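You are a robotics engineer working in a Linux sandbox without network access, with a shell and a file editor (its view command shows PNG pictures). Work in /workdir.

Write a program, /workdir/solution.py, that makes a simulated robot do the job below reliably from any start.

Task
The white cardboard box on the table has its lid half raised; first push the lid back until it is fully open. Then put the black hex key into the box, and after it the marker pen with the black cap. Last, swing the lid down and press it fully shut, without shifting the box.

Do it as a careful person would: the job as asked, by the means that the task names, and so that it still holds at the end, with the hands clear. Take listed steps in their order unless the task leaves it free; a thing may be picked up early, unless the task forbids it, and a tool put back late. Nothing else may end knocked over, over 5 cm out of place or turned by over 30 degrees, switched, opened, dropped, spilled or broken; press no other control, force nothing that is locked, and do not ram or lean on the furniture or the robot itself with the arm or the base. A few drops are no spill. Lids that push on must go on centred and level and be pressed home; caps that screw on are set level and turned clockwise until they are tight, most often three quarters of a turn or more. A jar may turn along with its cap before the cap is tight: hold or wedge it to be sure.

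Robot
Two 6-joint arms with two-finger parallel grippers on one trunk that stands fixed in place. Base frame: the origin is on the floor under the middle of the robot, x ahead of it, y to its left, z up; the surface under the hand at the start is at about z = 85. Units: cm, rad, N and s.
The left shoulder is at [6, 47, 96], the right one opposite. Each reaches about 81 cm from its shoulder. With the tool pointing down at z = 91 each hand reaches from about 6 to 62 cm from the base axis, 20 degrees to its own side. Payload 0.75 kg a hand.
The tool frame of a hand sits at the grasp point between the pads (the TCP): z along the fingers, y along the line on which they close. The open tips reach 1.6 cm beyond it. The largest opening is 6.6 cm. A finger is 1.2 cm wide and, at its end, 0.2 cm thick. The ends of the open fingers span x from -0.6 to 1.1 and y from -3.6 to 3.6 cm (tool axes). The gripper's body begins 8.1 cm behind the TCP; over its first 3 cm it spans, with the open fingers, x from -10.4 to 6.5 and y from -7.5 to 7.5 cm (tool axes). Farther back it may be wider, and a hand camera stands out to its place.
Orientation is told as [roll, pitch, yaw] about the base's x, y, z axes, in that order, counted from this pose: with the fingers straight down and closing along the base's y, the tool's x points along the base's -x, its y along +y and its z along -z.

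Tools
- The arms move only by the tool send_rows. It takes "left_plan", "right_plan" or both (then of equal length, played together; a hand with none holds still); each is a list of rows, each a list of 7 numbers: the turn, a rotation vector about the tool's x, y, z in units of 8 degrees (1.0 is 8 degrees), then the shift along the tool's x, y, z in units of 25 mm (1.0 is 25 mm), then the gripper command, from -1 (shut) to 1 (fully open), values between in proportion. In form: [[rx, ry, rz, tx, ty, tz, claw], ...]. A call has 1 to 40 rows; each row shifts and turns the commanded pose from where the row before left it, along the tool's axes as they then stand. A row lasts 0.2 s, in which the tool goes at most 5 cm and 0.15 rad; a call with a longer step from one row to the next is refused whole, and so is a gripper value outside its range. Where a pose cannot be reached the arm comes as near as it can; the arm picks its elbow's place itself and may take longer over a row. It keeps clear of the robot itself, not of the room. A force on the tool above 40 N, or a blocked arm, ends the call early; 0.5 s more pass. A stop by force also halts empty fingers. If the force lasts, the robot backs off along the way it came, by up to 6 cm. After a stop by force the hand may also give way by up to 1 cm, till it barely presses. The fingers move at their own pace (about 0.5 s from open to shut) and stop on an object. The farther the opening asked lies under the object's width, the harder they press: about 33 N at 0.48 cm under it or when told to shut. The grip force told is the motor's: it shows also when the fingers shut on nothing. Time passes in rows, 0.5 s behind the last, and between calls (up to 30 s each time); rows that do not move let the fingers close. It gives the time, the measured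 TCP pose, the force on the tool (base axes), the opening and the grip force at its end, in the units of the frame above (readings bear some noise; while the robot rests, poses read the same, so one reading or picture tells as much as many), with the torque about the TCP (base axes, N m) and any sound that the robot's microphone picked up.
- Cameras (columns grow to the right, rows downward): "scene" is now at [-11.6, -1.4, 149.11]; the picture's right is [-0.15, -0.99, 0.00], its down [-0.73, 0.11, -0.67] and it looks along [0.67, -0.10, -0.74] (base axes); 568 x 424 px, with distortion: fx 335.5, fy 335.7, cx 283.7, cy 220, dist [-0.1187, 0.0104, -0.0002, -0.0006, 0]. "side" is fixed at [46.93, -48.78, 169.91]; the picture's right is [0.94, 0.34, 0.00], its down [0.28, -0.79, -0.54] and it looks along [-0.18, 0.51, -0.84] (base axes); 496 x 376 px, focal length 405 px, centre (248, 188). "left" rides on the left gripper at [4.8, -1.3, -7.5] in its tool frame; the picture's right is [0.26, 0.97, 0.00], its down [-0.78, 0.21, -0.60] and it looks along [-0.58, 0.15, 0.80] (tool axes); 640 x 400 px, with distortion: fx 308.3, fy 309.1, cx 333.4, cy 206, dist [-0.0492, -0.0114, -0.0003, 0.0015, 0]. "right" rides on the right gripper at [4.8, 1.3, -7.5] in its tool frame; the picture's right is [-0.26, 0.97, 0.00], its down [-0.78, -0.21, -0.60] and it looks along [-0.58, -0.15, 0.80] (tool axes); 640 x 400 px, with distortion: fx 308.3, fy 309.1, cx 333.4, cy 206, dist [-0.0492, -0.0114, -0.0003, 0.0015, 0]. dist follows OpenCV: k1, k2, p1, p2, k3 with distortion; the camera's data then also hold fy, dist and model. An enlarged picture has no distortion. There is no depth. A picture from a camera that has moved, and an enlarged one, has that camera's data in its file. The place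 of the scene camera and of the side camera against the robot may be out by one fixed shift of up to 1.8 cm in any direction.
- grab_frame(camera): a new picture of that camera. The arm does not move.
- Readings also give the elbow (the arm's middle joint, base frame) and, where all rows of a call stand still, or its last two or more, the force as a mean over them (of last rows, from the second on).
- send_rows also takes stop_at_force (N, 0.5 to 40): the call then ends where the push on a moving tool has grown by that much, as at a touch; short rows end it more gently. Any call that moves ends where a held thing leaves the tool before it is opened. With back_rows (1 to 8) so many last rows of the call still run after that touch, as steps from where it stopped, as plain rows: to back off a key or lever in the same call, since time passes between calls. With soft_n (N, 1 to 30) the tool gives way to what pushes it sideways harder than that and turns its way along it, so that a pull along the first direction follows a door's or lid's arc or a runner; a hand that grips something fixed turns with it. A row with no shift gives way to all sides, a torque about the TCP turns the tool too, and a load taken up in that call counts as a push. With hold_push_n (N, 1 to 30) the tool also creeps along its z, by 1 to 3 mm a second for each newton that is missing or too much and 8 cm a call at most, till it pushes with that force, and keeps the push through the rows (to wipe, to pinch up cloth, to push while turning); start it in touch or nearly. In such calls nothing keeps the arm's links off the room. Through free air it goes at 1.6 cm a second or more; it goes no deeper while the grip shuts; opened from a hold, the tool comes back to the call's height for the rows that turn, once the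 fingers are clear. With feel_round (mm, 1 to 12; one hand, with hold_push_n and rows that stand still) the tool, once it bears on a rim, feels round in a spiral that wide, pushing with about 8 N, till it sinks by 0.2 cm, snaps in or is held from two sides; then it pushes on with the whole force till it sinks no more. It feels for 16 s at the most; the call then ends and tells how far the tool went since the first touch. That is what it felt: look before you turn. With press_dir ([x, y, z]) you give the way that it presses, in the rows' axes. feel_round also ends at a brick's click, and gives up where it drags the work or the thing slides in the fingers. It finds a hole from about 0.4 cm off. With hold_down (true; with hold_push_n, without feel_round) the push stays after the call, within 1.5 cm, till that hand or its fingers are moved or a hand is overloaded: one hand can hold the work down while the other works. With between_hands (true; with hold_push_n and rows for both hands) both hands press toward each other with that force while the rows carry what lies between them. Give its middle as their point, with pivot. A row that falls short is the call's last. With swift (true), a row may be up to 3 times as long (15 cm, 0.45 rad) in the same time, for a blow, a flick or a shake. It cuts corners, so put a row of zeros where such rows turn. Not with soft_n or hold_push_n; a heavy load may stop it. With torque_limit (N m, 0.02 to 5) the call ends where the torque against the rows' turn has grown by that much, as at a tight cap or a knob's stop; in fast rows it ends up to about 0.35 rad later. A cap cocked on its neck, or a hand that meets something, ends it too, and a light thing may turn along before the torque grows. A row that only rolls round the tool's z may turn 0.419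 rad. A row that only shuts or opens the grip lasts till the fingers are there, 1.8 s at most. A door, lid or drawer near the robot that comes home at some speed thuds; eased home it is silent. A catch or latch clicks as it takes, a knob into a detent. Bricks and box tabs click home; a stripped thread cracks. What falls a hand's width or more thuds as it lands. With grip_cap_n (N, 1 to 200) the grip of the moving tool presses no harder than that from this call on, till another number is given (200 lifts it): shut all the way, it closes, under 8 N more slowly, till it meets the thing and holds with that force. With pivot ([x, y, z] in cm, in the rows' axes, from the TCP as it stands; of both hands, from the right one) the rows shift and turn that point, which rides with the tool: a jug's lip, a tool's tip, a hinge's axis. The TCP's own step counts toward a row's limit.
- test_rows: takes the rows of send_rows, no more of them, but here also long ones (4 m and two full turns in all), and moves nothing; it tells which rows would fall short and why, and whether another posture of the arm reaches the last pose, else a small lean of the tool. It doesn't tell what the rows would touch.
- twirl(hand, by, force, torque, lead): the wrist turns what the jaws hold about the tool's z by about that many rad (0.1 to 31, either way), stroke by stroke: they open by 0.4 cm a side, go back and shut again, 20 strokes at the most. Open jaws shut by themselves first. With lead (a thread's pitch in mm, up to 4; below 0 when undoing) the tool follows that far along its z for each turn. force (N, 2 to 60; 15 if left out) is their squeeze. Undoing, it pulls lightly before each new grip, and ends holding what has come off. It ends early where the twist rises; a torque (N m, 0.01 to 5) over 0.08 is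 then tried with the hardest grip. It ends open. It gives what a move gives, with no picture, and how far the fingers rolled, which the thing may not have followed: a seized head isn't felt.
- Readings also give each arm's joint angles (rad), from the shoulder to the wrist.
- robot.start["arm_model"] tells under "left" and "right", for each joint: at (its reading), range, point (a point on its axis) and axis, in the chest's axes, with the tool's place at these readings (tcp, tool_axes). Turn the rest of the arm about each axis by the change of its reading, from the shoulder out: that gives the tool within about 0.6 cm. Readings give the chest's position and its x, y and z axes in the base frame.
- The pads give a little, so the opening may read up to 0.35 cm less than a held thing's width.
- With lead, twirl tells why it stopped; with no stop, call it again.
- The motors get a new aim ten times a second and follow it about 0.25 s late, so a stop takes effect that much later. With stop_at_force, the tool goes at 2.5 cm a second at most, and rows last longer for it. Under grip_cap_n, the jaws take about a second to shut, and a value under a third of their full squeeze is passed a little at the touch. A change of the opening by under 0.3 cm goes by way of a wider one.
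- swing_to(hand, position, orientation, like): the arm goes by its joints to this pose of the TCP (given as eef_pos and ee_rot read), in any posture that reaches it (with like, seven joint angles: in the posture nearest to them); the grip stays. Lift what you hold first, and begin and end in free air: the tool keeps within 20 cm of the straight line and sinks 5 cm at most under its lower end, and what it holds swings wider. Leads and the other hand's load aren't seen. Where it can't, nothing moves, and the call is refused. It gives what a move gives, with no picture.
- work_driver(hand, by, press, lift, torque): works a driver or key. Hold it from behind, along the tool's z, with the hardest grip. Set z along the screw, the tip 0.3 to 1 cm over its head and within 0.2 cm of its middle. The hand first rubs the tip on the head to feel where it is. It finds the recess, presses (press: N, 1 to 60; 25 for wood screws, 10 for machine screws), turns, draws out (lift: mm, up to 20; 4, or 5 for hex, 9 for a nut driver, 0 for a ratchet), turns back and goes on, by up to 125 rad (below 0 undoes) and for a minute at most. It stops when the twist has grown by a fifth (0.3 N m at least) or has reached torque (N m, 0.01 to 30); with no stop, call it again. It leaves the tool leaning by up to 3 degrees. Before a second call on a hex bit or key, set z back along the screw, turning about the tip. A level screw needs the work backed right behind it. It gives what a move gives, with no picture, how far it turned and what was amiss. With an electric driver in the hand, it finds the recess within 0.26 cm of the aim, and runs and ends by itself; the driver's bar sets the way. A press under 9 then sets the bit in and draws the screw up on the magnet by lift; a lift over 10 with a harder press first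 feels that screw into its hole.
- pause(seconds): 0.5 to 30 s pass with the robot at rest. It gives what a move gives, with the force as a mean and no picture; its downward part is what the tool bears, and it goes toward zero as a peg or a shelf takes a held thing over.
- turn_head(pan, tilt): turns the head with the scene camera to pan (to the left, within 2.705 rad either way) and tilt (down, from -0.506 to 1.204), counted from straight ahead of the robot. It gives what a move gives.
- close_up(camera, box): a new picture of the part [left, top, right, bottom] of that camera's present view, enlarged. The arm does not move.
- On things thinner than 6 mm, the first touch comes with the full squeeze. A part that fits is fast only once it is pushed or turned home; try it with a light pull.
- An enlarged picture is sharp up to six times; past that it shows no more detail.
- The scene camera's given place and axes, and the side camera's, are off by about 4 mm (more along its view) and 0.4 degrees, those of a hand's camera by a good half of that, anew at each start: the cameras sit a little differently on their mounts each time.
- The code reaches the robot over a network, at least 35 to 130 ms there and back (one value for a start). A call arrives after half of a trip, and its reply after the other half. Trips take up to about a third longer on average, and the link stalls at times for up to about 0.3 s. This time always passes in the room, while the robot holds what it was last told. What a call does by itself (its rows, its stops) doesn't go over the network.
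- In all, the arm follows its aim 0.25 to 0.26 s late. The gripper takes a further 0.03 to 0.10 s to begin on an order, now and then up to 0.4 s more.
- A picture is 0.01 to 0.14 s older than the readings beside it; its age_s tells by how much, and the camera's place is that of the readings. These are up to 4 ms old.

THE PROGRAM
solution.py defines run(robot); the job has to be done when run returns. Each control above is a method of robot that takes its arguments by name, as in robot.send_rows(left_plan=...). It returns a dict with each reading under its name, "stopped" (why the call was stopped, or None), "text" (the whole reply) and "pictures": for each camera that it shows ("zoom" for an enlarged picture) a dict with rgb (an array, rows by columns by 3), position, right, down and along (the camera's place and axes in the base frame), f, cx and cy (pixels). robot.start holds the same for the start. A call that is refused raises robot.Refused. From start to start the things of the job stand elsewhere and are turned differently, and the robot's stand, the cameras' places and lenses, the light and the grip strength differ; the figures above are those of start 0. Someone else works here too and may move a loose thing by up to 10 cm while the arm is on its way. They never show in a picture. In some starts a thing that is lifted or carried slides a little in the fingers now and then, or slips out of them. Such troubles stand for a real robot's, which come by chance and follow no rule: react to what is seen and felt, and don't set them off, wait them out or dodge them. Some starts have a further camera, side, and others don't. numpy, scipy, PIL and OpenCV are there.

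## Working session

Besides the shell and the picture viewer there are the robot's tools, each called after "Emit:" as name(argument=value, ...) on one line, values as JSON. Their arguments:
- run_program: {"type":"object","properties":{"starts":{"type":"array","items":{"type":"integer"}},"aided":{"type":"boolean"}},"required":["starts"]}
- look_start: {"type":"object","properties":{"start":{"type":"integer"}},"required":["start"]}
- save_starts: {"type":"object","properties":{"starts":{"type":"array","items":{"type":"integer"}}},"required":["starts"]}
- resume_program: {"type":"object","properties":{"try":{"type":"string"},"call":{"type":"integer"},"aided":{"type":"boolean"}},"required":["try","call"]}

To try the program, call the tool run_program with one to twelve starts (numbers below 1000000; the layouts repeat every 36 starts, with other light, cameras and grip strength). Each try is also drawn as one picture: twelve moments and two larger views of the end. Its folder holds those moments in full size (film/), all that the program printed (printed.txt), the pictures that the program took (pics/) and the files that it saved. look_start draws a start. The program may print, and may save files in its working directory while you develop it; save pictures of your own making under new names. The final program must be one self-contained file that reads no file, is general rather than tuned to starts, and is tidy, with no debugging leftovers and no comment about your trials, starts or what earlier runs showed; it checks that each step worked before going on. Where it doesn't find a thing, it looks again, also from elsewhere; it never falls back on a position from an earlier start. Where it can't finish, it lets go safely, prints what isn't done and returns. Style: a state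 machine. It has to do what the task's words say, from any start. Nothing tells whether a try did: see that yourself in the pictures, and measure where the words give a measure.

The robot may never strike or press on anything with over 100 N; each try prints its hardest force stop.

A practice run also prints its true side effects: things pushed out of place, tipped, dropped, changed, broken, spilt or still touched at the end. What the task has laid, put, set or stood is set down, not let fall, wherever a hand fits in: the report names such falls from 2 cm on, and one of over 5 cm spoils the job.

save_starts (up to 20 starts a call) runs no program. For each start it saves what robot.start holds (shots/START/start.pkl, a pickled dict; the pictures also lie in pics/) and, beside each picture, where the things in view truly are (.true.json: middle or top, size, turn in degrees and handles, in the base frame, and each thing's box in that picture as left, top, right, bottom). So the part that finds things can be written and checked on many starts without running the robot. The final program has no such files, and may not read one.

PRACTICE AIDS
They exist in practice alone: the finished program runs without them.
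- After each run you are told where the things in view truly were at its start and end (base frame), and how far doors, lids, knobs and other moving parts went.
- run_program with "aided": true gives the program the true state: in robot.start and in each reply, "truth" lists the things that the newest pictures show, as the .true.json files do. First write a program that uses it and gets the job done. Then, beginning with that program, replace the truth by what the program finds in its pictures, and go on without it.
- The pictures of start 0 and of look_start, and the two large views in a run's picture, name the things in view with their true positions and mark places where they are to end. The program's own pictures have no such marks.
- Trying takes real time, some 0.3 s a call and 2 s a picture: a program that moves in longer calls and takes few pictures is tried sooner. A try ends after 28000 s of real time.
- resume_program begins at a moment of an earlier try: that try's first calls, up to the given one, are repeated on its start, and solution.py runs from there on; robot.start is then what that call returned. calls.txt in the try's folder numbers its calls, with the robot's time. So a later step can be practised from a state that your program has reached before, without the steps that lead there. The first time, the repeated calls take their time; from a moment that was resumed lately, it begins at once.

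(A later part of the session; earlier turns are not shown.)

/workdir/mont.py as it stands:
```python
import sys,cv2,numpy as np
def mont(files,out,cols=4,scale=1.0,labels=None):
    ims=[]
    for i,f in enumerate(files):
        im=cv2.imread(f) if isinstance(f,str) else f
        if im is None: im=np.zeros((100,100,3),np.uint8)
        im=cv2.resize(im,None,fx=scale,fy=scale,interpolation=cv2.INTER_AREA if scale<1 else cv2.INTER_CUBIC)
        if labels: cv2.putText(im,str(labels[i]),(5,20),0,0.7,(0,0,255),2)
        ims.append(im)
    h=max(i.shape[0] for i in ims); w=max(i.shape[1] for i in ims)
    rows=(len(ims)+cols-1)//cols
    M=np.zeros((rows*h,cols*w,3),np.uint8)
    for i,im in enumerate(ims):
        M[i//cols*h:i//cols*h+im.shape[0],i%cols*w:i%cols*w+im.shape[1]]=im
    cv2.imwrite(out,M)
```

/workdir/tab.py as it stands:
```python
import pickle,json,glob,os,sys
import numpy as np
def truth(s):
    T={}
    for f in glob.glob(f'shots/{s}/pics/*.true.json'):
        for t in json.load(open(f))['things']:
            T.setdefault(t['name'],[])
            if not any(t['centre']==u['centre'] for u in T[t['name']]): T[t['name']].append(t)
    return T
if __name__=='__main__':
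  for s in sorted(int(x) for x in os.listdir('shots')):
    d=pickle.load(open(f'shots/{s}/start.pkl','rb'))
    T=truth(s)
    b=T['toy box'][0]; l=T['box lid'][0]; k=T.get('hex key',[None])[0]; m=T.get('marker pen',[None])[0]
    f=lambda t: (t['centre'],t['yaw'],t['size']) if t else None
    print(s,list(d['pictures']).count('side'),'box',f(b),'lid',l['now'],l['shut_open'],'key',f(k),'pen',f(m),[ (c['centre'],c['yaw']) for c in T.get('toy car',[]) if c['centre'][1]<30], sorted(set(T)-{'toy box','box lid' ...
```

```bash
cd /workdir; ls runs/003_start0 runs/003_start0/*/; cat runs/003_start0/calls.txt | cut -c1-200; grep -v -e '^left_' -e '^chest' runs/003_start0/printed.txt | cut -c1-600 | head -150; python3 -c "
from mont import *
import glob
f=sorted(glob.glob('runs/003_start0/pics/*zoom.png'))
mont(f,'v/a.png',3,0.9)"
```

```text
runs/003_start0:
calls.txt
film
film.png
pics
printed.txt
solution.py

runs/003_start0/film/:
00_0s.png
01_0s.png
02_0s.png
03_5s.png
04_5s.png
05_5s.png
06_5s.png
07_5s.png
08_5s.png
09_8s.png
10_8s.png
11_8s.png

runs/003_start0/pics/:
000_left.json
000_left.png
000_right.json
000_right.png
000_scene.json
000_scene.png
000_side.json
000_side.png
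001_zoom.json
001_zoom.png
002_zoom.json
002_zoom.png
003_zoom.json
003_zoom.png
004_zoom.json
004_zoom.png
005_zoom.json
005_zoom.png
015_right.json
015_right.png
1 0.1 s close_up
2 0.2 s close_up
3 0.3 s close_up
4 0.4 s close_up
5 0.5 s close_up
6 1.3 s send_rows
7 2.1 s send_rows
8 3.1 s send_rows
9 4.1 s send_rows
10 5.1 s send_rows
11 5.2 s test_rows
12 6.4 s turn_head
13 7.5 s pause
14 7.6 s grab_frame
/workdir/runs/003_start0 ['Refused', 'start']
dict_keys(['stopped', 'text', 'time_s', 'left_eef_pos', 'left_ee_rot', 'left_contact_force', 'left_moment', 'left_opening', 'left_gripper_force', 'left_joint angles', 'left_elbow', 'right_eef_pos', 'right_ee_rot', 'right_contact_force', 'right_moment', 'right_opening', 'right_gripper_force', 'right_joint angles', 'right_elbow', 'chest position', 'chest axes', 'head pan, tilt', 'truth', 'pictures', 'arm_model'])
== cu ['zoom'] None
3.42 times; it has an f, cx and cy of its own
{'position': array([-11.6 ,  -1.4 , 149.11]), 'right': array([-0.152 , -0.9884,  0.    ]), 'down': array([-0.7304,  0.1123, -0.6737]), 'along': array([ 0.6658, -0.1024, -0.739 ]), 'f': 1147.2, 'cx': 559.9, 'cy': 245.9, 'age_s': 0.112} (421, 568, 3)
== zero [] None
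time_s: 1.3
right_eef_pos: [25.93, -12.99, 115.09]
right_ee_rot: [-0.009, 0.002, 0.0]
right_contact_force: [1.6, 1.3, 2.0]
right_mean force: [1.46, 1.2, 1.96]
right_moment: [-0.02, 0.08, 0.04]
right_opening: 6.6
right_gripper_force: 0.1
right_joint angles: [1.042, 0.194, 0.0, 1.011, -0.002, 1.948, 1.04]
right_elbow: [11.9, -37.02, 124.3]
right joints allow a turn about the tool's z of: [1.92, -4.014]
head pan, tilt: [-0.152, 0.831]
== zero [] None
time_s: 2.1
right_eef_pos: [25.93, -12.99, 115.09]
right_ee_rot: [-0.009, 0.002, 0.0]
right_contact_force: [0.9, 1.3, 1.8]
right_mean force: [1.0, 0.89, 1.82]
right_moment: [0.02, 0.07, 0.05]
right_opening: 6.6
right_gripper_force: 0.1
right_joint angles: [1.042, 0.192, 0.0, 1.012, -0.002, 1.948, 1.04]
right_elbow: [11.9, -37.02, 124.3]
right joints allow a turn about the tool's z of: [1.92, -4.014]
head pan, tilt: [-0.152, 0.831]
== down5 [] None
time_s: 3.1
right_eef_pos: [26.13, -12.67, 109.53]
right_ee_rot: [-0.026, 0.012, 0.0]
right_contact_force: [9.8, 16.3, 8.3]
right_moment: [-0.14, 0.22, 0.04]
right_opening: 6.6
right_gripper_force: 0.0
right_joint angles: [1.042, 0.166, 0.0, 1.243, -0.002, 1.765, 1.04]
right_elbow: [11.51, -37.68, 124.6]
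right joints allow a turn about the tool's z of: [1.92, -4.014]
head pan, tilt: [-0.152, 0.831]
== up5 [] None
time_s: 4.1
right_eef_pos: [25.88, -13.14, 115.38]
right_ee_rot: [-0.005, -0.002, 0.0]
right_contact_force: [-8.3, -14.3, -13.4]
right_moment: [0.18, -0.15, -0.01]
right_opening: 0.0
right_gripper_force: 25.6
right_joint angles: [1.042, 0.185, 0.0, 1.011, -0.003, 1.95, 1.04]
right_elbow: [11.69, -37.19, 124.4]
right joints allow a turn about the tool's z of: [1.92, -4.014]
head pan, tilt: [-0.152, 0.831]
== shut [] None
time_s: 5.1
right_eef_pos: [25.89, -13.11, 115.47]
right_ee_rot: [-0.003, -0.002, 0.0]
right_contact_force: [-9.5, -14.9, -12.7]
right_mean force: [-8.51, -14.82, -13.75]
right_moment: [0.23, -0.25, -0.03]
right_opening: 0.0
right_gripper_force: 25.8
right_joint angles: [1.042, 0.188, 0.0, 1.004, -0.003, 1.953, 1.04]
right_elbow: [11.8, -37.11, 124.39]
right joints allow a turn about the tool's z of: [1.92, -4.014]
head pan, tilt: [-0.152, 0.831]
== test [] None
right hand would fall short: row 1 (row 1: joint 5 at its end (1 is at the shoulder); short by 39.2 cm and 0.0 rad; no clear posture reaches the last pose from here)
dict_keys(['stopped', 'text', 'right hand would fall short', 'truth', 'pictures'])
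== head [] None
time_s: 6.4
right_eef_pos: [25.89, -13.1, 115.48]
right_ee_rot: [-0.003, -0.003, 0.0]
right_contact_force: [-8.1, -13.0, -12.2]
right_moment: [0.19, -0.24, -0.05]
right_opening: 0.0
right_gripper_force: 25.6
right_joint angles: [1.042, 0.188, 0.0, 1.004, -0.003, 1.953, 1.04]
right_elbow: [11.8, -37.11, 124.39]
head pan, tilt: [0.0, 0.799]
== pause [] None
time_s: 7.5
right_eef_pos: [25.9, -13.09, 115.49]
right_ee_rot: [-0.003, -0.003, 0.0]
right_contact_force: [-7.7, -12.1, -10.6]
right_mean force: [-7.16, -12.42, -10.97]
right_moment: [0.22, -0.22, -0.02]
right_opening: 0.0
right_gripper_force: 25.5
right_joint angles: [1.042, 0.188, 0.0, 1.002, -0.003, 1.953, 1.04]
right_elbow: [11.8, -37.11, 124.39]
head pan, tilt: [0.0, 0.799]
== grab ['right'] None
taken
dict_keys(['stopped', 'text', 'taken', 'truth', 'pictures'])
[{'name': 'box lid', 'centre': [47.6, 6.4, 99.7], 'handles': [[46.5, 6.7, 104.4]], 'moves': 'turns', 'axis': [0.31, 0.95, 0.0], 'pivot': [49.2, 5.8, 93.7], 'now': 74.9, 'shut_open': [0.0, 150.0]}, {'name': 'hex key', 'centre': [40.9, -12.8, 85.2], 'size': [9.5, 3.6, 0.5], 'yaw': -81.0, 'tilt': 0, 'foot_top_z': [85.0, 85.5], 'handles': [[39.3, -12.1, 85.2]]}, {'name': 'toy box', 'centre': [43.9, 7.6, 89.3], 'size': [19.5, 11.2, 8.6], 'yaw': -108.0, 'tilt': 0, 'foot_top_z': [85.0, 93.6]}, {'name': 'marker pen', 'centre': [36.3, -25.8, 85.9], 'size': [13.5, 2.0, 1.8], 'yaw': -60.0, 'tilt': 0, 'fo
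```

View /workdir/v/a.png

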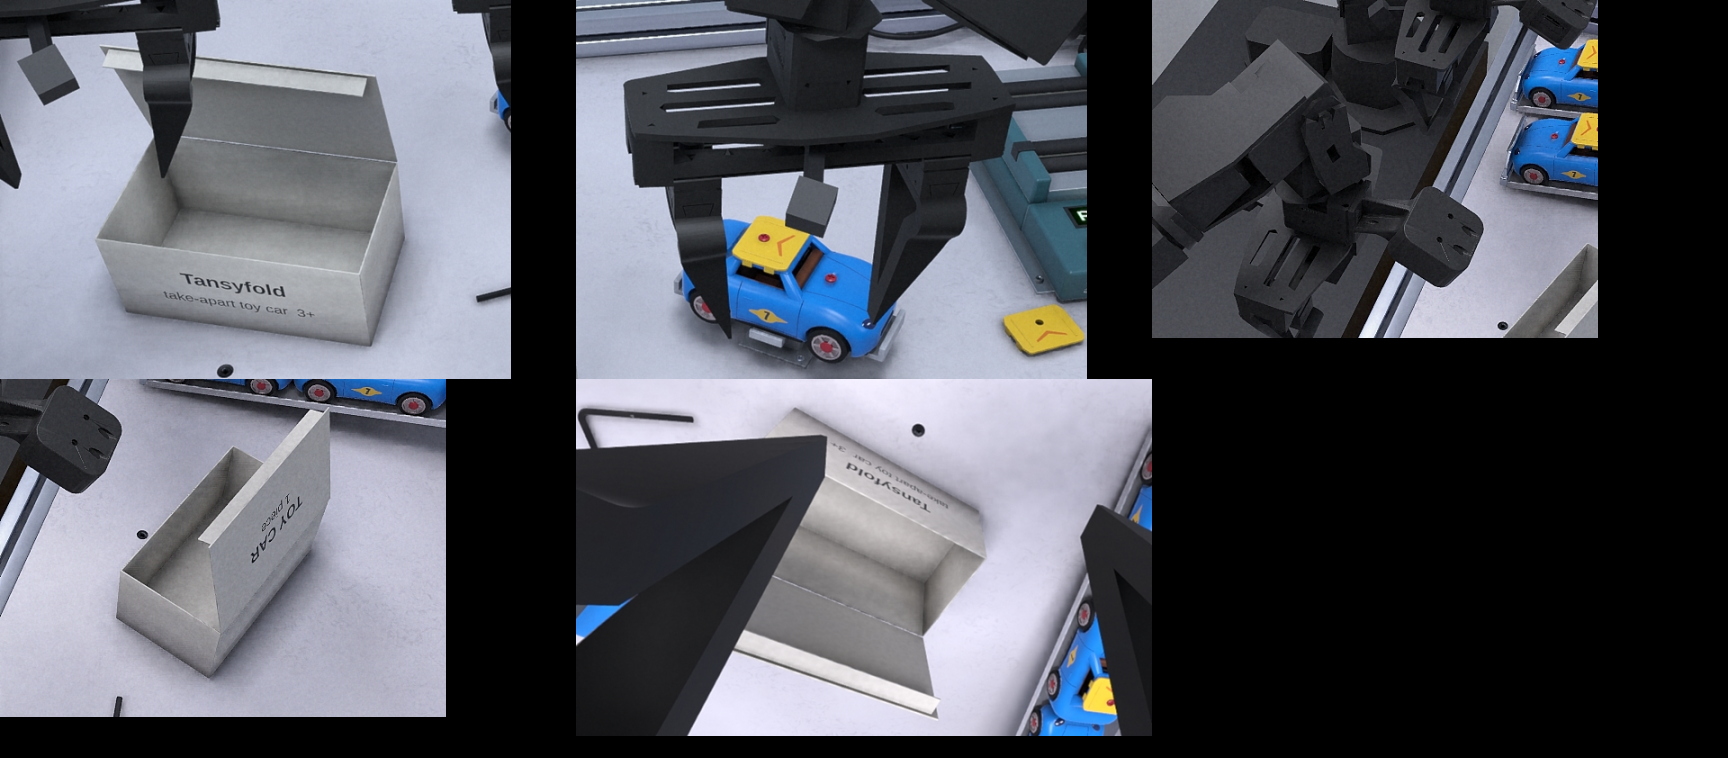

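```bash
cd /workdir; cat > t1.py <<'E'
import cv2,numpy as np
from mont import *
ims=[]
for f in ['shots/0/pics/000_scene.png','shots/6/pics/000_scene.png','shots/9/pics/000_scene.png','shots/18/pics/000_scene.png','shots/0/pics/000_left.png','shots/7/pics/000_left.png','shots/21/pics/000_left.png','shots/32/pics/000_left.png']:
    im=cv2.imread(f)
    g=cv2.GaussianBlur(im.astype(np.float32),(0,0),1.0)+4
    w=np.log(g[...,1]*0.6+g[...,2]*0.4)-np.log(g[...,0])
    v=np.clip((w+0.15)/0.3*255,0,255).astype(np.uint8)
    ims+= [im,cv2.applyColorMap(v,cv2.COLORMAP_JET)]
mont(ims,'v/a.png',4,0.75)
E
python3 t1.py
```

```text
(no output)
```

View /workdir/v/a.png

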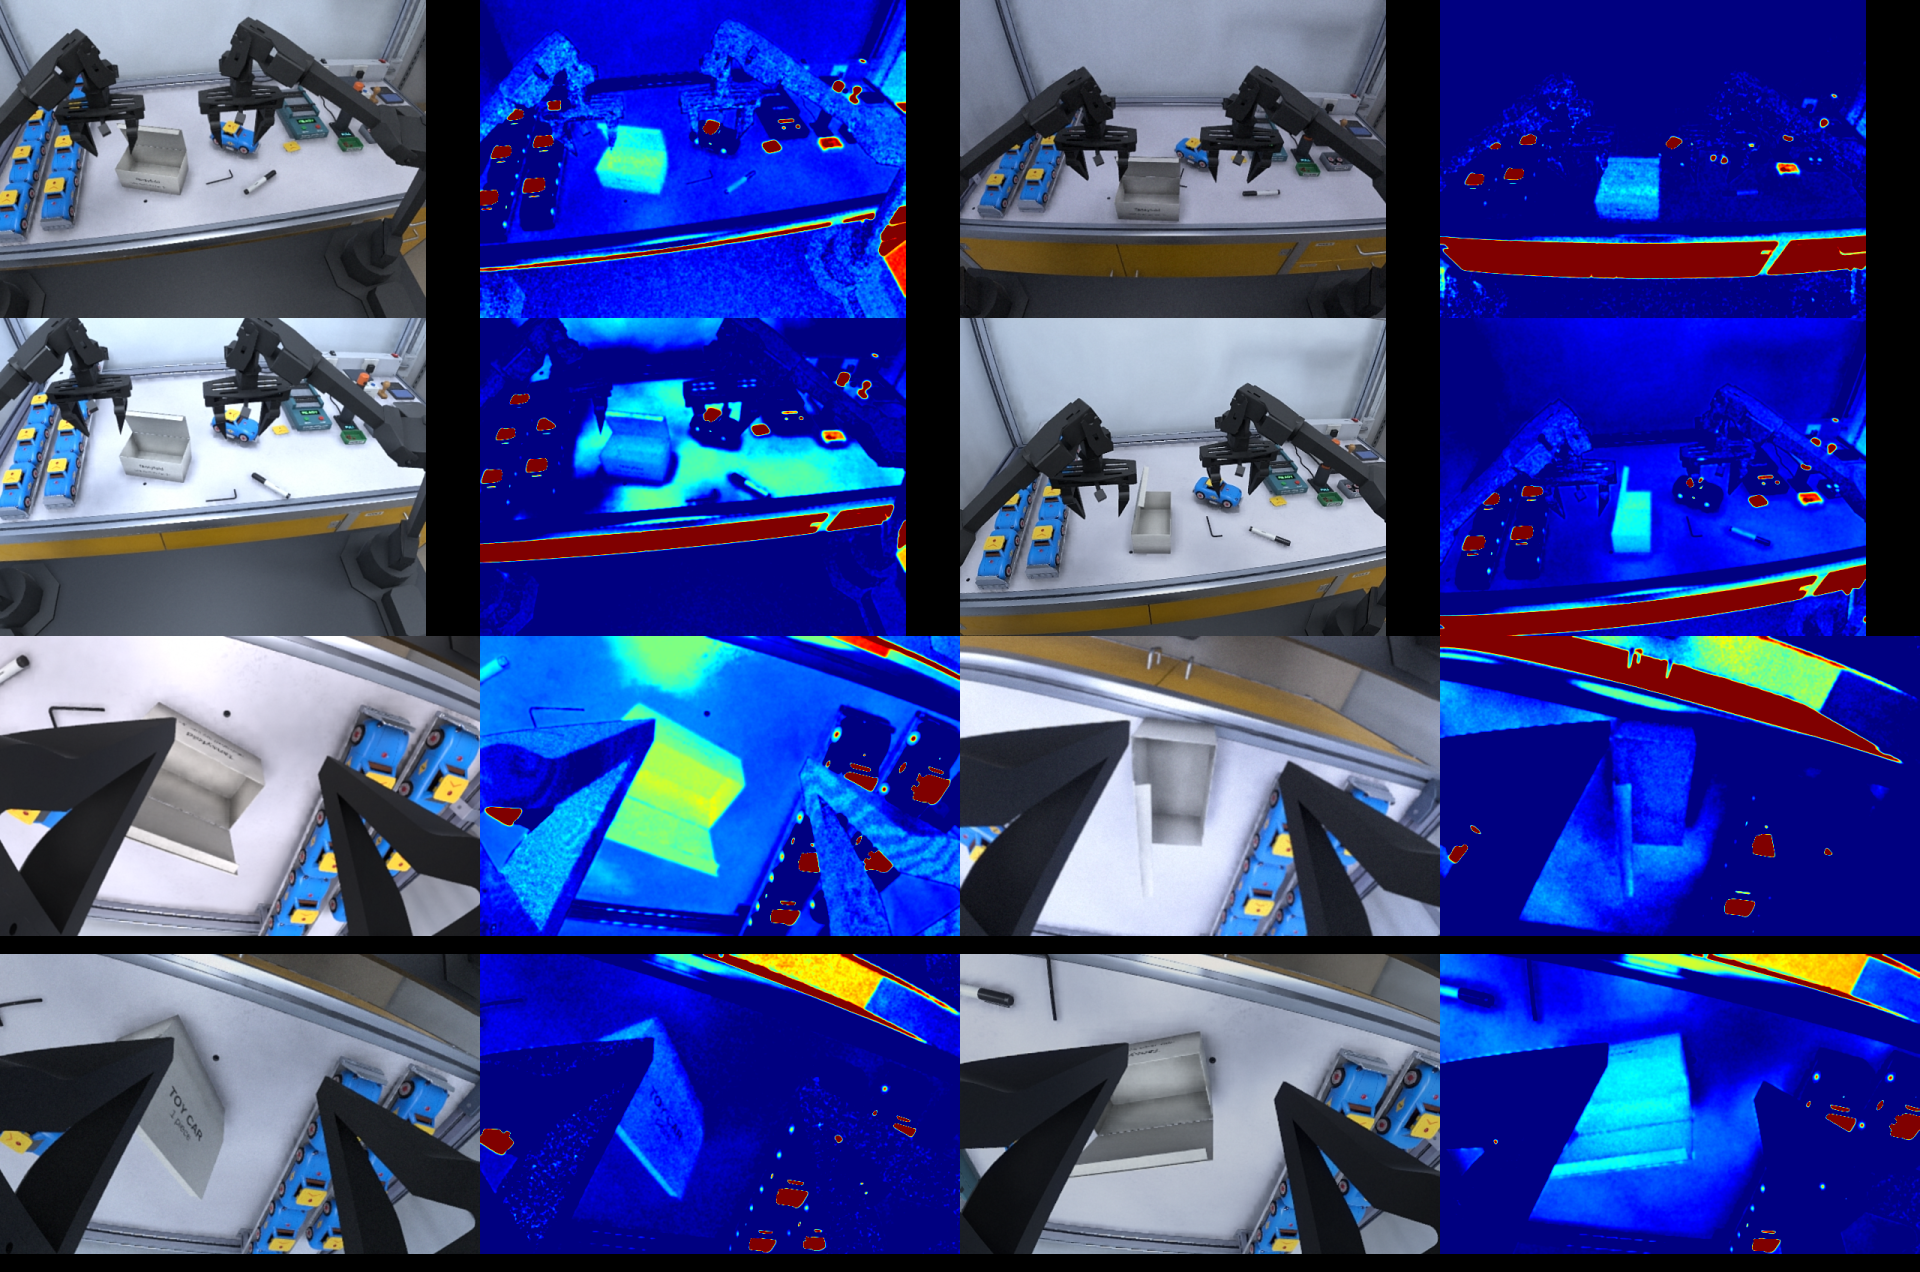

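```bash
cd /workdir; cat > solution.py <<'E'
def run(robot):
    robot.turn_head(pan=0.75,tilt=0.55)
    robot.grab_frame(camera='scene')
    robot.turn_head(pan=-0.75,tilt=0.55)
    robot.grab_frame(camera='scene')
E
```

```text
(no output)
```

Emit:
run_program(starts=[8,19,35])

```text
start 8: the program ran to its end; ended at 4 s after 4 calls; force stops 0; side effects: none; picture: runs/004_start8/film.png
truly, at the start (base frame, cm): box lid middle [47.5, 7.4, 99.7], turned to 74.9 degrees (shut 0.0, open 150.0); hex key middle [52.8, -29.9, 85.2], turned 91.0 degrees; toy box middle [51.3, 6.4, 89.3], turned 75.0 degrees; marker pen middle [48.5, -45.0, 85.9], turned -139.0 degrees; front right wheel middle [39.6, 48.7, 87.8], turned to 0.1 degrees (shut 0.0, open 360.0); bonnet screw middle [40.7, 45.0, 90.7], turned -91.0 degrees; car roof middle [45.4, 44.9, 93.3], turned -91.0 degrees; front right wheel middle [57.9, -27.7, 89.7], turned to 0.0 degrees (shut 0.0, open 360.0); toy car middle [44.1, 44.9, 90.4], turned -91.0 degrees
truly, at the end (base frame, cm): box lid middle [47.5, 7.4, 99.7], turned to 74.9 degrees (shut 0.0, open 150.0); hex key middle [52.8, -29.9, 85.2], turned 91.0 degrees; toy box middle [51.3, 6.4, 89.3], turned 75.0 degrees; marker pen middle [48.5, -45.0, 85.9], turned -139.0 degrees; front right wheel middle [39.6, 48.7, 87.8], turned to 0.1 degrees (shut 0.0, open 360.0); bonnet screw middle [40.7, 45.0, 90.7], turned -91.0 degrees; car roof middle [45.4, 44.9, 93.3], turned -91.0 degrees; front right wheel middle [57.9, -27.7, 89.7], turned to 0.0 degrees (shut 0.0, open 360.0); toy car middle [44.1, 44.9, 90.4], turned -91.0 degrees
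truly, parts that move: box lid turns from 0 (shut) to 150 (open) degrees: 74.9 at the start, 74.9 to 74.9 on the way, 74.9 at the end; front right wheel turns from 0 (shut) to 360 (open) degrees: 0.1 at the start, 0.1 to 0.1 on the way, 0.1 at the end; front right wheel turns from 0 (shut) to 360 (open) degrees: 0 at the start, 0 to 0 on the way, 0 at the end

start 19: the program ran to its end; ended at 4 s after 4 calls; force stops 0; side effects: none; picture: runs/004_start19/film.png
truly, at the start (base frame, cm): box lid middle [49.2, 6.7, 99.7], turned to 74.9 degrees (shut 0.0, open 150.0); hex key middle [47.0, -18.6, 85.2], turned -125.0 degrees; toy box middle [49.7, 2.8, 89.3], turned 7.0 degrees; marker pen middle [46.0, -35.7, 85.9], turned 33.0 degrees; front right wheel middle [39.6, 53.7, 87.8], turned to 0.1 degrees (shut 0.0, open 360.0); car roof middle [45.4, 49.9, 93.3], turned -91.0 degrees; toy car middle [44.1, 49.9, 90.4], turned -91.0 degrees; front left wheel middle [39.4, 46.3, 87.8], turned to 0.1 degrees (shut 0.0, open 360.0); rear right wheel middle [49.4, 53.5, 89.4], turned to 0.1 degrees (shut 0.0, open 360.0); front right wheel middle [57.9, -22.7, 89.7], turned to 0.0 degrees (shut 0.0, open 360.0); rear left wheel middle [49.3, 46.2, 89.4], turned to 0.1 degrees (shut 0.0, open 360.0); front right wheel middle [55.8, 53.5, 90.5], turned to 0.3 degrees (shut 0.0, open 360.0); car roof middle [64.7, -19.4, 94.1], turned -35.0 degrees; car roof middle [48.2, 36.1, 93.3], turned -90.0 degrees; toy car middle [63.7, -20.8, 91.5], turned -35.0 degrees; front left wheel middle [55.6, 46.1, 90.5], turned to 0.3 degrees (shut 0.0, open 360.0)
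truly, at the end (base frame, cm): box lid middle [49.2, 6.7, 99.7], turned to 74.9 degrees (shut 0.0, open 150.0); hex key middle [47.0, -18.6, 85.2], turned -125.0 degrees; toy box middle [49.7, 2.8, 89.3], turned 7.0 degrees; marker pen middle [46.0, -35.7, 85.9], turned 33.0 degrees; front right wheel middle [39.6, 53.7, 87.8], turned to 0.1 degrees (shut 0.0, open 360.0); car roof middle [45.4, 49.9, 93.3], turned -91.0 degrees; toy car middle [44.1, 49.9, 90.4], turned -91.0 degrees; front left wheel middle [39.4, 46.3, 87.8], turned to 0.1 degrees (shut 0.0, open 360.0); rear right wheel middle [49.4, 53.5, 89.4], turned to 0.1 degrees (shut 0.0, open 360.0); front right wheel middle [57.9, -22.7, 89.7], turned to 0.0 degrees (shut 0.0, open 360.0); rear left wheel middle [49.3, 46.2, 89.4], turned to 0.1 degrees (shut 0.0, open 360.0); front right wheel middle [55.8, 53.5, 90.5], turned to 0.3 degrees (shut 0.0, open 360.0); car roof middle [64.7, -19.4, 94.1], turned -35.0 degrees; car roof middle [48.2, 36.1, 93.3], turned -90.0 degrees; toy car middle [63.7, -20.8, 91.5], turned -35.0 degrees; front left wheel middle [55.6, 46.1, 90.5], turned to 0.3 degrees (shut 0.0, open 360.0)
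truly, parts that move: box lid turns from 0 (shut) to 150 (open) degrees: 74.9 at the start, 74.9 to 74.9 on the way, 74.9 at the end; front right wheel turns from 0 (shut) to 360 (open) degrees: 0.1 at the start, 0.1 to 0.1 on the way, 0.1 at the end; front left wheel turns from 0 (shut) to 360 (open) degrees: 0.1 at the start, 0.1 to 0.1 on the way, 0.1 at the end; rear right wheel turns from 0 (shut) to 360 (open) degrees: 0.1 at the start, 0.1 to 0.1 on the way, 0.1 at the end; front right wheel turns from 0 (shut) to 360 (open) degrees: 0 at the start, 0 to 0 on the way, 0 at the end; rear left wheel turns from 0 (shut) to 360 (open) degrees: 0.1 at the start, 0.1 to 0.1 on the way, 0.1 at the end; front right wheel turns from 0 (shut) to 360 (open) degrees: 0.3 at the start, 0.3 to 0.3 on the way, 0.3 at the end; front left wheel turns from 0 (shut) to 360 (open) degrees: 0.3 at the start, 0.3 to 0.3 on the way, 0.3 at the end

start 35: the program ran to its end; ended at 4 s after 4 calls; force stops 0; side effects: none; picture: runs/004_start35/film.png
truly, at the start (base frame, cm): box lid middle [27.8, 24.1, 99.7], turned to 74.9 degrees (shut 0.0, open 150.0); hex key middle [40.5, 3.8, 85.2], turned 3.0 degrees; toy box middle [31.5, 25.4, 89.3], turned 109.0 degrees; marker pen middle [34.4, -26.9, 85.9], turned 92.0 degrees; direction switch middle [56.6, -46.5, 103.9], slid to -0.5 (shut -0.5, open 0.5); cordless screwdriver middle [58.5, -46.5, 97.5], turned -90.0 degrees; parts tray middle [48.2, -45.0, 86.2], turned -92.0 degrees; car roof middle [38.2, 56.1, 93.3], turned -90.0 degrees; spare wheel middle [50.8, -56.5, 86.0], turned -82.0 degrees; front left wheel middle [32.3, 52.5, 87.8], turned to 0.1 degrees (shut 0.0, open 360.0); spare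 wheel middle [50.7, -60.3, 86.0], turned -47.0 degrees; rear left wheel middle [42.2, 52.4, 89.4], turned to 0.1 degrees (shut 0.0, open 360.0); toy car middle [36.9, 56.2, 90.4], turned -90.0 degrees; parts tray middle [52.5, -59.5, 86.8], turned -88.0 degrees; stop button middle [56.9, -34.5, 88.7], slid to -0.0 (shut 0.0, open 0.3); spare wheel middle [54.3, -58.1, 86.0], turned -58.0 degrees
truly, at the end (base frame, cm): box lid middle [27.8, 24.1, 99.7], turned to 74.9 degrees (shut 0.0, open 150.0); hex key middle [40.5, 3.8, 85.2], turned 3.0 degrees; toy box middle [31.5, 25.4, 89.3], turned 109.0 degrees; marker pen middle [34.4, -26.9, 85.9], turned 92.0 degrees; direction switch middle [56.6, -46.5, 103.9], slid to -0.5 (shut -0.5, open 0.5); cordless screwdriver middle [58.5, -46.5, 97.5], turned -90.0 degrees; parts tray middle [48.2, -45.0, 86.2], turned -92.0 degrees; car roof middle [38.2, 56.1, 93.3], turned -90.0 degrees; spare wheel middle [50.8, -56.5, 86.0], turned -82.0 degrees; front left wheel middle [32.3, 52.5, 87.8], turned to 0.1 degrees (shut 0.0, open 360.0); spare wheel middle [50.7, -60.3, 86.0], turned -47.0 degrees; rear left wheel middle [42.2, 52.4, 89.4], turned to 0.1 degrees (shut 0.0, open 360.0); toy car middle [36.9, 56.2, 90.4], turned -90.0 degrees; parts tray middle [52.5, -59.5, 86.8], turned -88.0 degrees; stop button middle [56.9, -34.5, 88.7], slid to -0.0 (shut 0.0, open 0.3); spare wheel middle [54.3, -58.1, 86.0], turned -58.0 degrees
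truly, parts that move: box lid turns from 0 (shut) to 150 (open) degrees: 74.9 at the start, 74.9 to 74.9 on the way, 74.9 at the end; direction switch slides from -5 (shut) to 5 (open) mm: -5 at the start, -5 to -5 on the way, -5 at the end; front left wheel turns from 0 (shut) to 360 (open) degrees: 0.1 at the start, 0.1 to 0.1 on the way, 0.1 at the end; rear left wheel turns from 0 (shut) to 360 (open) degrees: 0.1 at the start, 0.1 to 0.1 on the way, 0.1 at the end; stop button slides from 0 (shut) to 3 (open) mm: -0 at the start, -0 to -0 on the way, -0 at the end
```

```bash
cd /workdir; ls runs/004_start8/pics; python3 -c "
from mont import *
import glob
f=[]
for s in (8,19,35): f+=sorted(glob.glob(f'runs/004_start{s}/pics/*scene.png'))[1:]+[f'shots/{s}/pics/000_left.png']
mont(f,'v/a.png',3,1)"
```

```text
000_left.json
000_left.png
000_right.json
000_right.png
000_scene.json
000_scene.png
000_side.json
000_side.png
002_scene.json
002_scene.png
004_scene.json
004_scene.png
```

View /workdir/v/a.png

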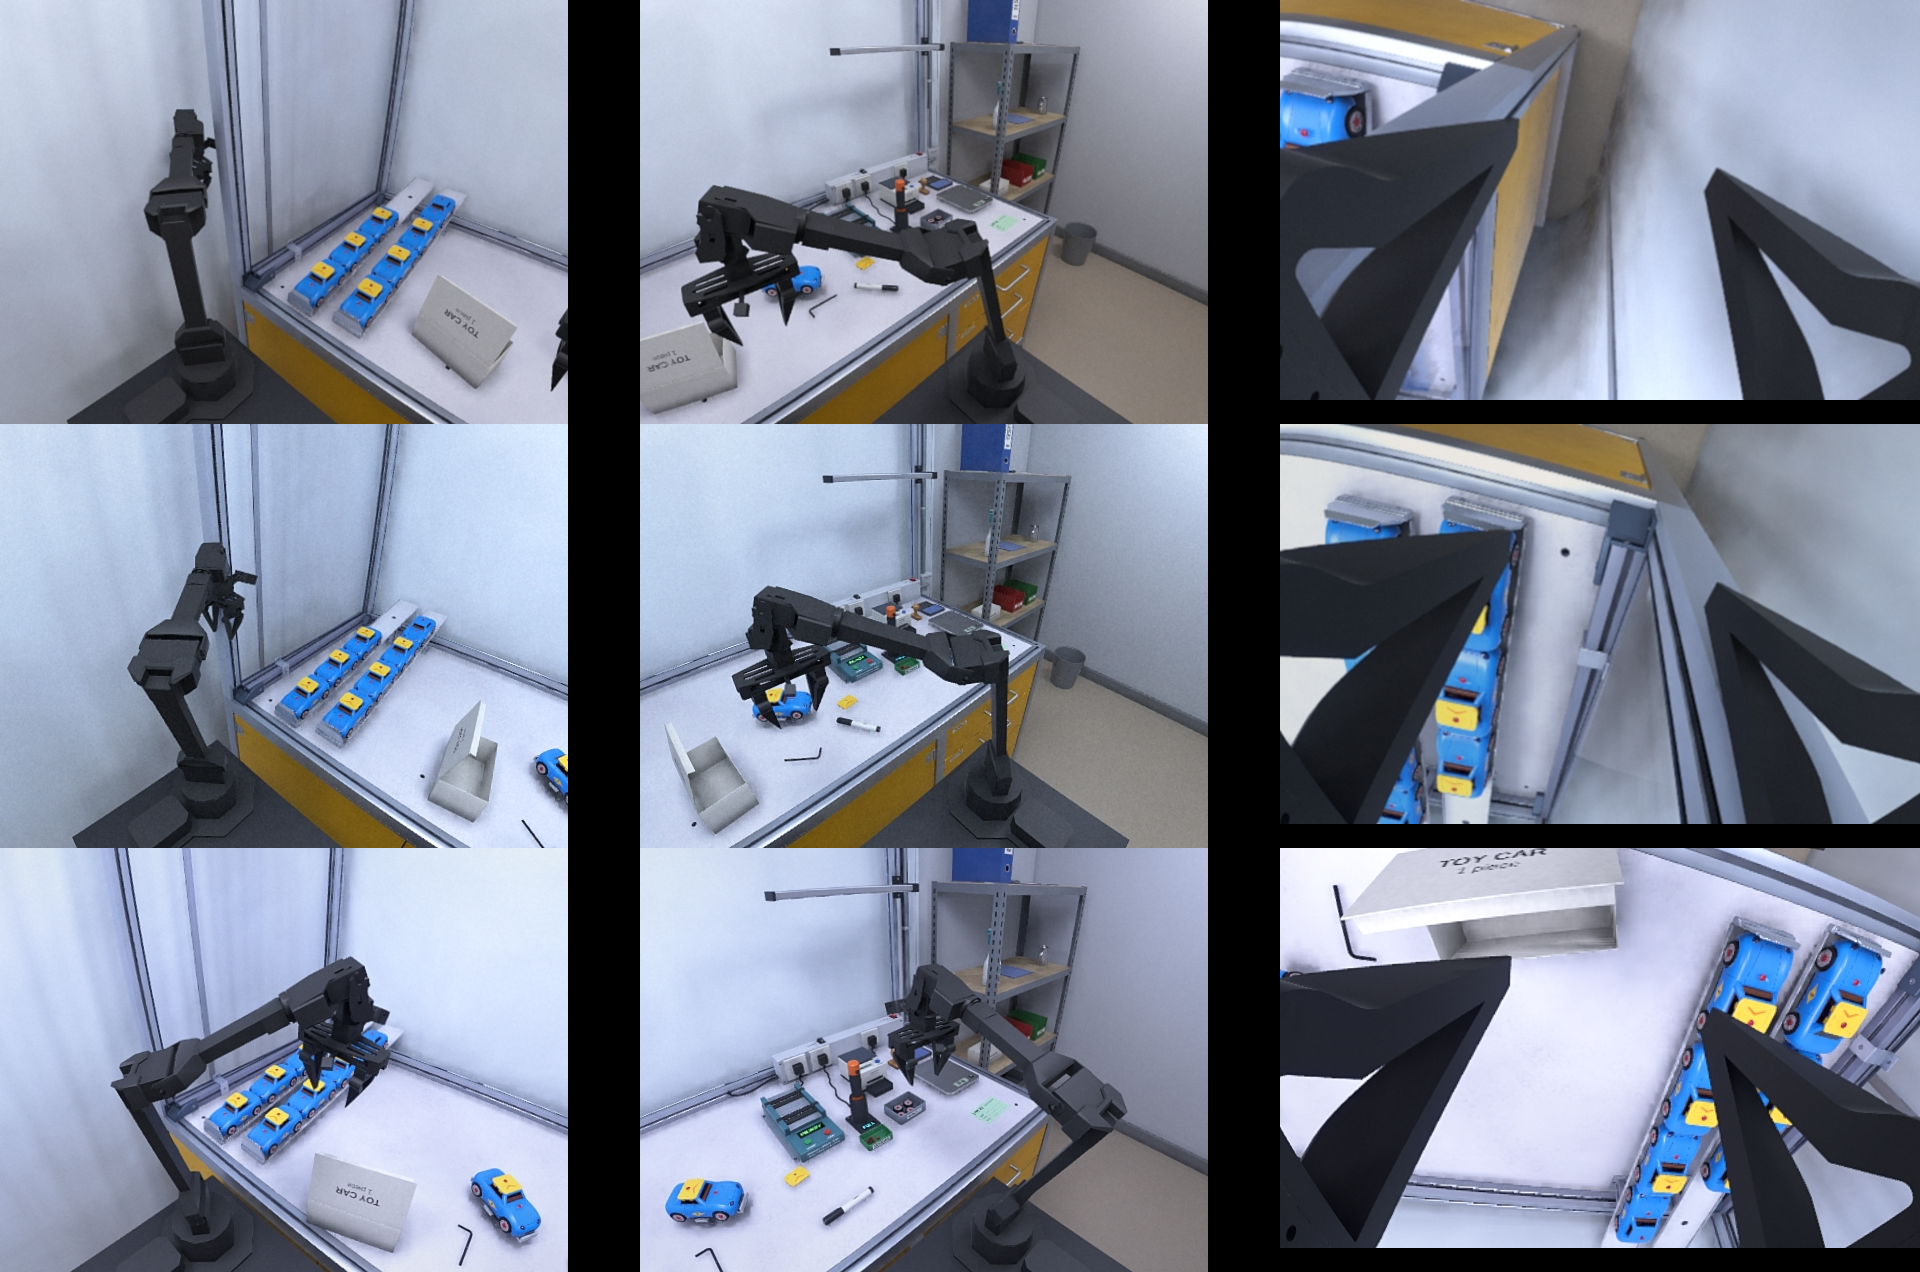

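```bash
cd /workdir; mkdir -p src
cat > src/a_head.py <<'E'
import itertools

import cv2
import numpy as np
from scipy import ndimage
from scipy.spatial.transform import Rotation

TABLE = 85.0
UP = np.array([0.0, 0.0, 1.0])
HANDS = ("left", "right")


def unit(v):
    v = np.asarray(v, float)
    return v / max(np.linalg.norm(v), 1e-12)


def wrap(angle):
    return (angle + np.pi) % (2 * np.pi) - np.pi


def heading(angle):
    return np.array([np.cos(angle), np.sin(angle), 0.0])


def rot(vector):
    return Rotation.from_rotvec(vector).as_matrix()


def rot_z(angle):
    c, s = np.cos(angle), np.sin(angle)
    return np.array([[c, -s, 0.0], [s, c, 0.0], [0.0, 0.0, 1.0]])


def rot_vector(matrix):
    return Rotation.from_matrix(matrix).as_rotvec()
E
cat > src/b_view.py <<'E'
# ---------------------------------------------------------------- pictures

class View:
    """An undistorted picture with its pinhole camera."""

    def __init__(self, picture):
        self.rgb = np.ascontiguousarray(picture["rgb"], np.uint8)
        self.f, self.cx, self.cy = picture["f"], picture["cx"] - 0.5, picture["cy"] - 0.5
        self.position = np.array(picture["position"], float)
        axes = np.array([picture["right"], picture["down"], picture["along"]], float)
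        left, _, right = np.linalg.svd(axes)
        self.axes = left @ right
        self.valid = np.ones(self.rgb.shape[:2], bool)
        if picture.get("dist") is not None:
            self._undistort(picture.get("fy", self.f), np.array(picture["dist"], float))
        self.height, self.width = self.valid.shape

    def _undistort(self, fy, dist):
        height, width = self.valid.shape
        lens = np.array([[self.f, 0, self.cx], [0, fy, self.cy], [0, 0, 1]])
        pad = 24
        self.cx, self.cy = self.cx + pad, self.cy + pad
        pinhole = np.array([[self.f, 0, self.cx], [0, self.f, self.cy], [0, 0, 1]])
        u, v = cv2.initUndistortRectifyMap(lens, dist, None, pinhole, (width + 2 * pad, height + 2 * pad), cv2.CV_32FC1)
        self.rgb = cv2.remap(self.rgb, u, v, cv2.INTER_LINEAR, borderMode=cv2.BORDER_REPLICATE)
        self.valid = (u >= 0) & (u <= width - 1) & (v >= 0) & (v <= height - 1)

    def moved(self, turn=np.zeros(3), shift=np.zeros(3), about=None):
        """The same picture, its camera turned about a point and then shifted."""
        other = object.__new__(View)
        other.__dict__.update(self.__dict__)
        about = self.position if about is None else about
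        matrix = rot(turn)
        other.position = about + matrix @ (self.position - about) + shift
        other.axes = self.axes @ matrix.T
        return other

    def project(self, points):
        local = (np.asarray(points, float) - self.position) @ self.axes.T
        depth = np.maximum(local[..., 2:], 1e-3)
        return local[..., :2] / depth * self.f + (self.cx, self.cy)

    def rays(self, pixels):
        flat = (np.asarray(pixels, float) - (self.cx, self.cy)) / self.f
        return flat @ self.axes[:2] + self.axes[2]

    def on_plane(self, pixels, height):
        rays = self.rays(pixels)
        return self.position + rays * ((height - self.position[2]) / np.minimum(rays[..., 2:], -1e-3))

    def inside(self, pixels, border=0):
        u, v = pixels[..., 0], pixels[..., 1]
        return (u >= border) & (u <= self.width - 1 - border) & (v >= border) & (v <= self.height - 1 - border)

    def lookup(self, image, pixels, outside=0):
        """Nearest-pixel values of an image of this view."""
        u = np.clip(np.rint(pixels[..., 0]), 0, self.width - 1).astype(int)
        v = np.clip(np.rint(pixels[..., 1]), 0, self.height - 1).astype(int)
        return np.where(self.inside(pixels), image[v, u], outside)

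    def tones(self, blur):
        """Log brightness, warmth (yellow against blue) and redness (red against green)."""
        smooth = np.log(cv2.GaussianBlur(self.rgb.astype(np.float32), (0, 0), blur) + 4)
        red, green, blue = cv2.split(smooth)
        return 0.3 * red + 0.5 * green + 0.2 * blue, 0.4 * red + 0.6 * green - blue, red - green


def sample(image, pixels):
    """Bilinear values of an image at a two-dimensional array of pixels."""
    pixels = np.clip(pixels, -1e4, 1e4).astype(np.float32)
    return cv2.remap(image, pixels[..., 0], pixels[..., 1], cv2.INTER_LINEAR, borderMode=cv2.BORDER_REPLICATE)


def grow(mask, radius):
    kernel = cv2.getStructuringElement(cv2.MORPH_ELLIPSE, (2 * radius + 1,) * 2)
    return cv2.dilate(mask.astype(np.uint8), kernel) > 0


def shrink(mask, radius):
    return ~grow(~mask, radius)
E
cat > src/c_box.py <<'E'
# ---------------------------------------------------------------- the box

class Box:
    """The box in its own frame: origin under its middle, x along it, y toward the hinge."""

    HALF_LENGTH, HALF_WIDTH, HEIGHT = 9.75, 5.6, 8.6
    LID, FLAP, FLAP_INSET = 11.2, 1.2, 0.25
    HINGE = np.array([0.0, HALF_WIDTH, HEIGHT + 0.05])
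    HALF_RAISED, OPEN = np.radians(75), np.radians(150)

    def __init__(self, x, y, yaw, lid):
        self.origin = np.array([x, y, TABLE])
        self.yaw, self.lid = yaw, lid
        self.axes = rot_z(yaw)

    def with_lid(self, lid):
        return Box(*self.origin[:2], self.yaw, lid)

    def to_world(self, points):
        return np.asarray(points) @ self.axes.T + self.origin

    def to_local(self, points):
        return (np.asarray(points) - self.origin) @ self.axes

    def lid_axes(self):
        """Directions from the hinge to the free edge, and out of the lid's inner face."""
        c, s = np.cos(self.lid), np.sin(self.lid)
        return np.array([0.0, -c, s]), np.array([0.0, -s, -c])

    def panels(self):
        """Corner and two sides of each panel: four walls, floor, lid and flap."""
        a, b, h = self.HALF_LENGTH, self.HALF_WIDTH, self.HEIGHT
        out, inner = self.lid_axes()
        along, across, up = np.array([2 * a, 0, 0]), np.array([0, 2 * b, 0]), h * UP
        corner = np.array([-a, -b, 0])
        flap = self.HINGE + (self.LID - 0.15) * out + (self.FLAP_INSET - a, 0, 0)
        return np.array([
            (corner, along, up), (corner + across, along, up), (corner, across, up), (corner + along, across, up),
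            (corner, along, across), (self.HINGE - along / 2, along, self.LID * out),
            (flap, along * (1 - self.FLAP_INSET / a), self.FLAP * inner)])

    def outline(self, spacing):
        """Points on the panels' edges in the box frame, and the edges' directions there."""
        panels = self.panels()
        lines = []
        for index, (corner, first, second) in enumerate(panels):
            sides = [(corner, first), (corner + second, first), (corner, second), (corner + first, second)]
            lines += (sides if index < 2 else sides[:2] if index < 4 else [] if index == 4 else sides[1:])
        points, directions = [], []
        for start, side in lines:
            count = max(1, int(round(np.linalg.norm(side) / spacing)))
            points.append(start + np.outer((np.arange(count) + 0.5) / count, side))
            directions.append(np.tile(unit(side), (count, 1)))
        return np.vstack(points), np.vstack(directions)

    def hides(self, points, eye, slack=0.25):
        """Which points (box frame) a panel hides from the eye (box frame)."""
        rays = eye - points
        length = np.linalg.norm(rays, axis=1)
        hidden = np.zeros(len(points), bool)
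        for corner, first, second in self.panels():
            normal = unit(np.cross(first, second))
            gap = (corner - points) @ normal
            rate = rays @ normal
            share = gap / np.where(np.abs(rate) < 1e-9, 1e-9, rate)
            hit = points + share[:, None] * rays - corner
            u, v = hit @ first / (first @ first), hit @ second / (second @ second)
            hidden |= ((share * length > slack) & (np.abs(gap) > 0.1) & (share < 1)
                       & (u > 0) & (u < 1) & (v > 0) & (v < 1))
        return hidden

    def silhouette(self, view):
        mask = np.zeros((view.height, view.width), np.uint8)
        for corner, first, second in self.panels():
            quad = self.to_world([corner, corner + first, corner + first + second, corner + second])
            cv2.fillConvexPoly(mask, np.rint(np.clip(view.project(quad), -9e3, 9e3)).astype(np.int32), 1)
        return mask > 0
E
cat > t2.py <<'E'
import json,cv2,numpy as np,glob
exec(open('src/a_head.py').read()); exec(open('src/b_view.py').read()); exec(open('src/c_box.py').read())
from mont import *
def load(f):
    p=json.load(open(f.replace('.png','.json'))); p['rgb']=cv2.imread(f)[...,::-1]; return p
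ims=[]
for n in ('001','004'):
    v=View(load(f'runs/003_start0/pics/{n}_zoom.png'))
    im=cv2.resize(v.rgb[...,::-1],None,fx=2,fy=2,interpolation=cv2.INTER_CUBIC)
    b=Box(43.9,7.6,np.radians(-108),np.radians(74.9))
    P,D=b.outline(0.5); h=b.hides(P,b.to_local(v.position))
    for p in v.project(b.to_world(P[~h])): cv2.circle(im,tuple(np.rint(p*2+.5).astype(int)),1,(0,0,255),-1)
    ims.append(im)
mont(ims,'v/a.png',2,0.8)
E
python3 t2.py
```

```text
(no output)
```

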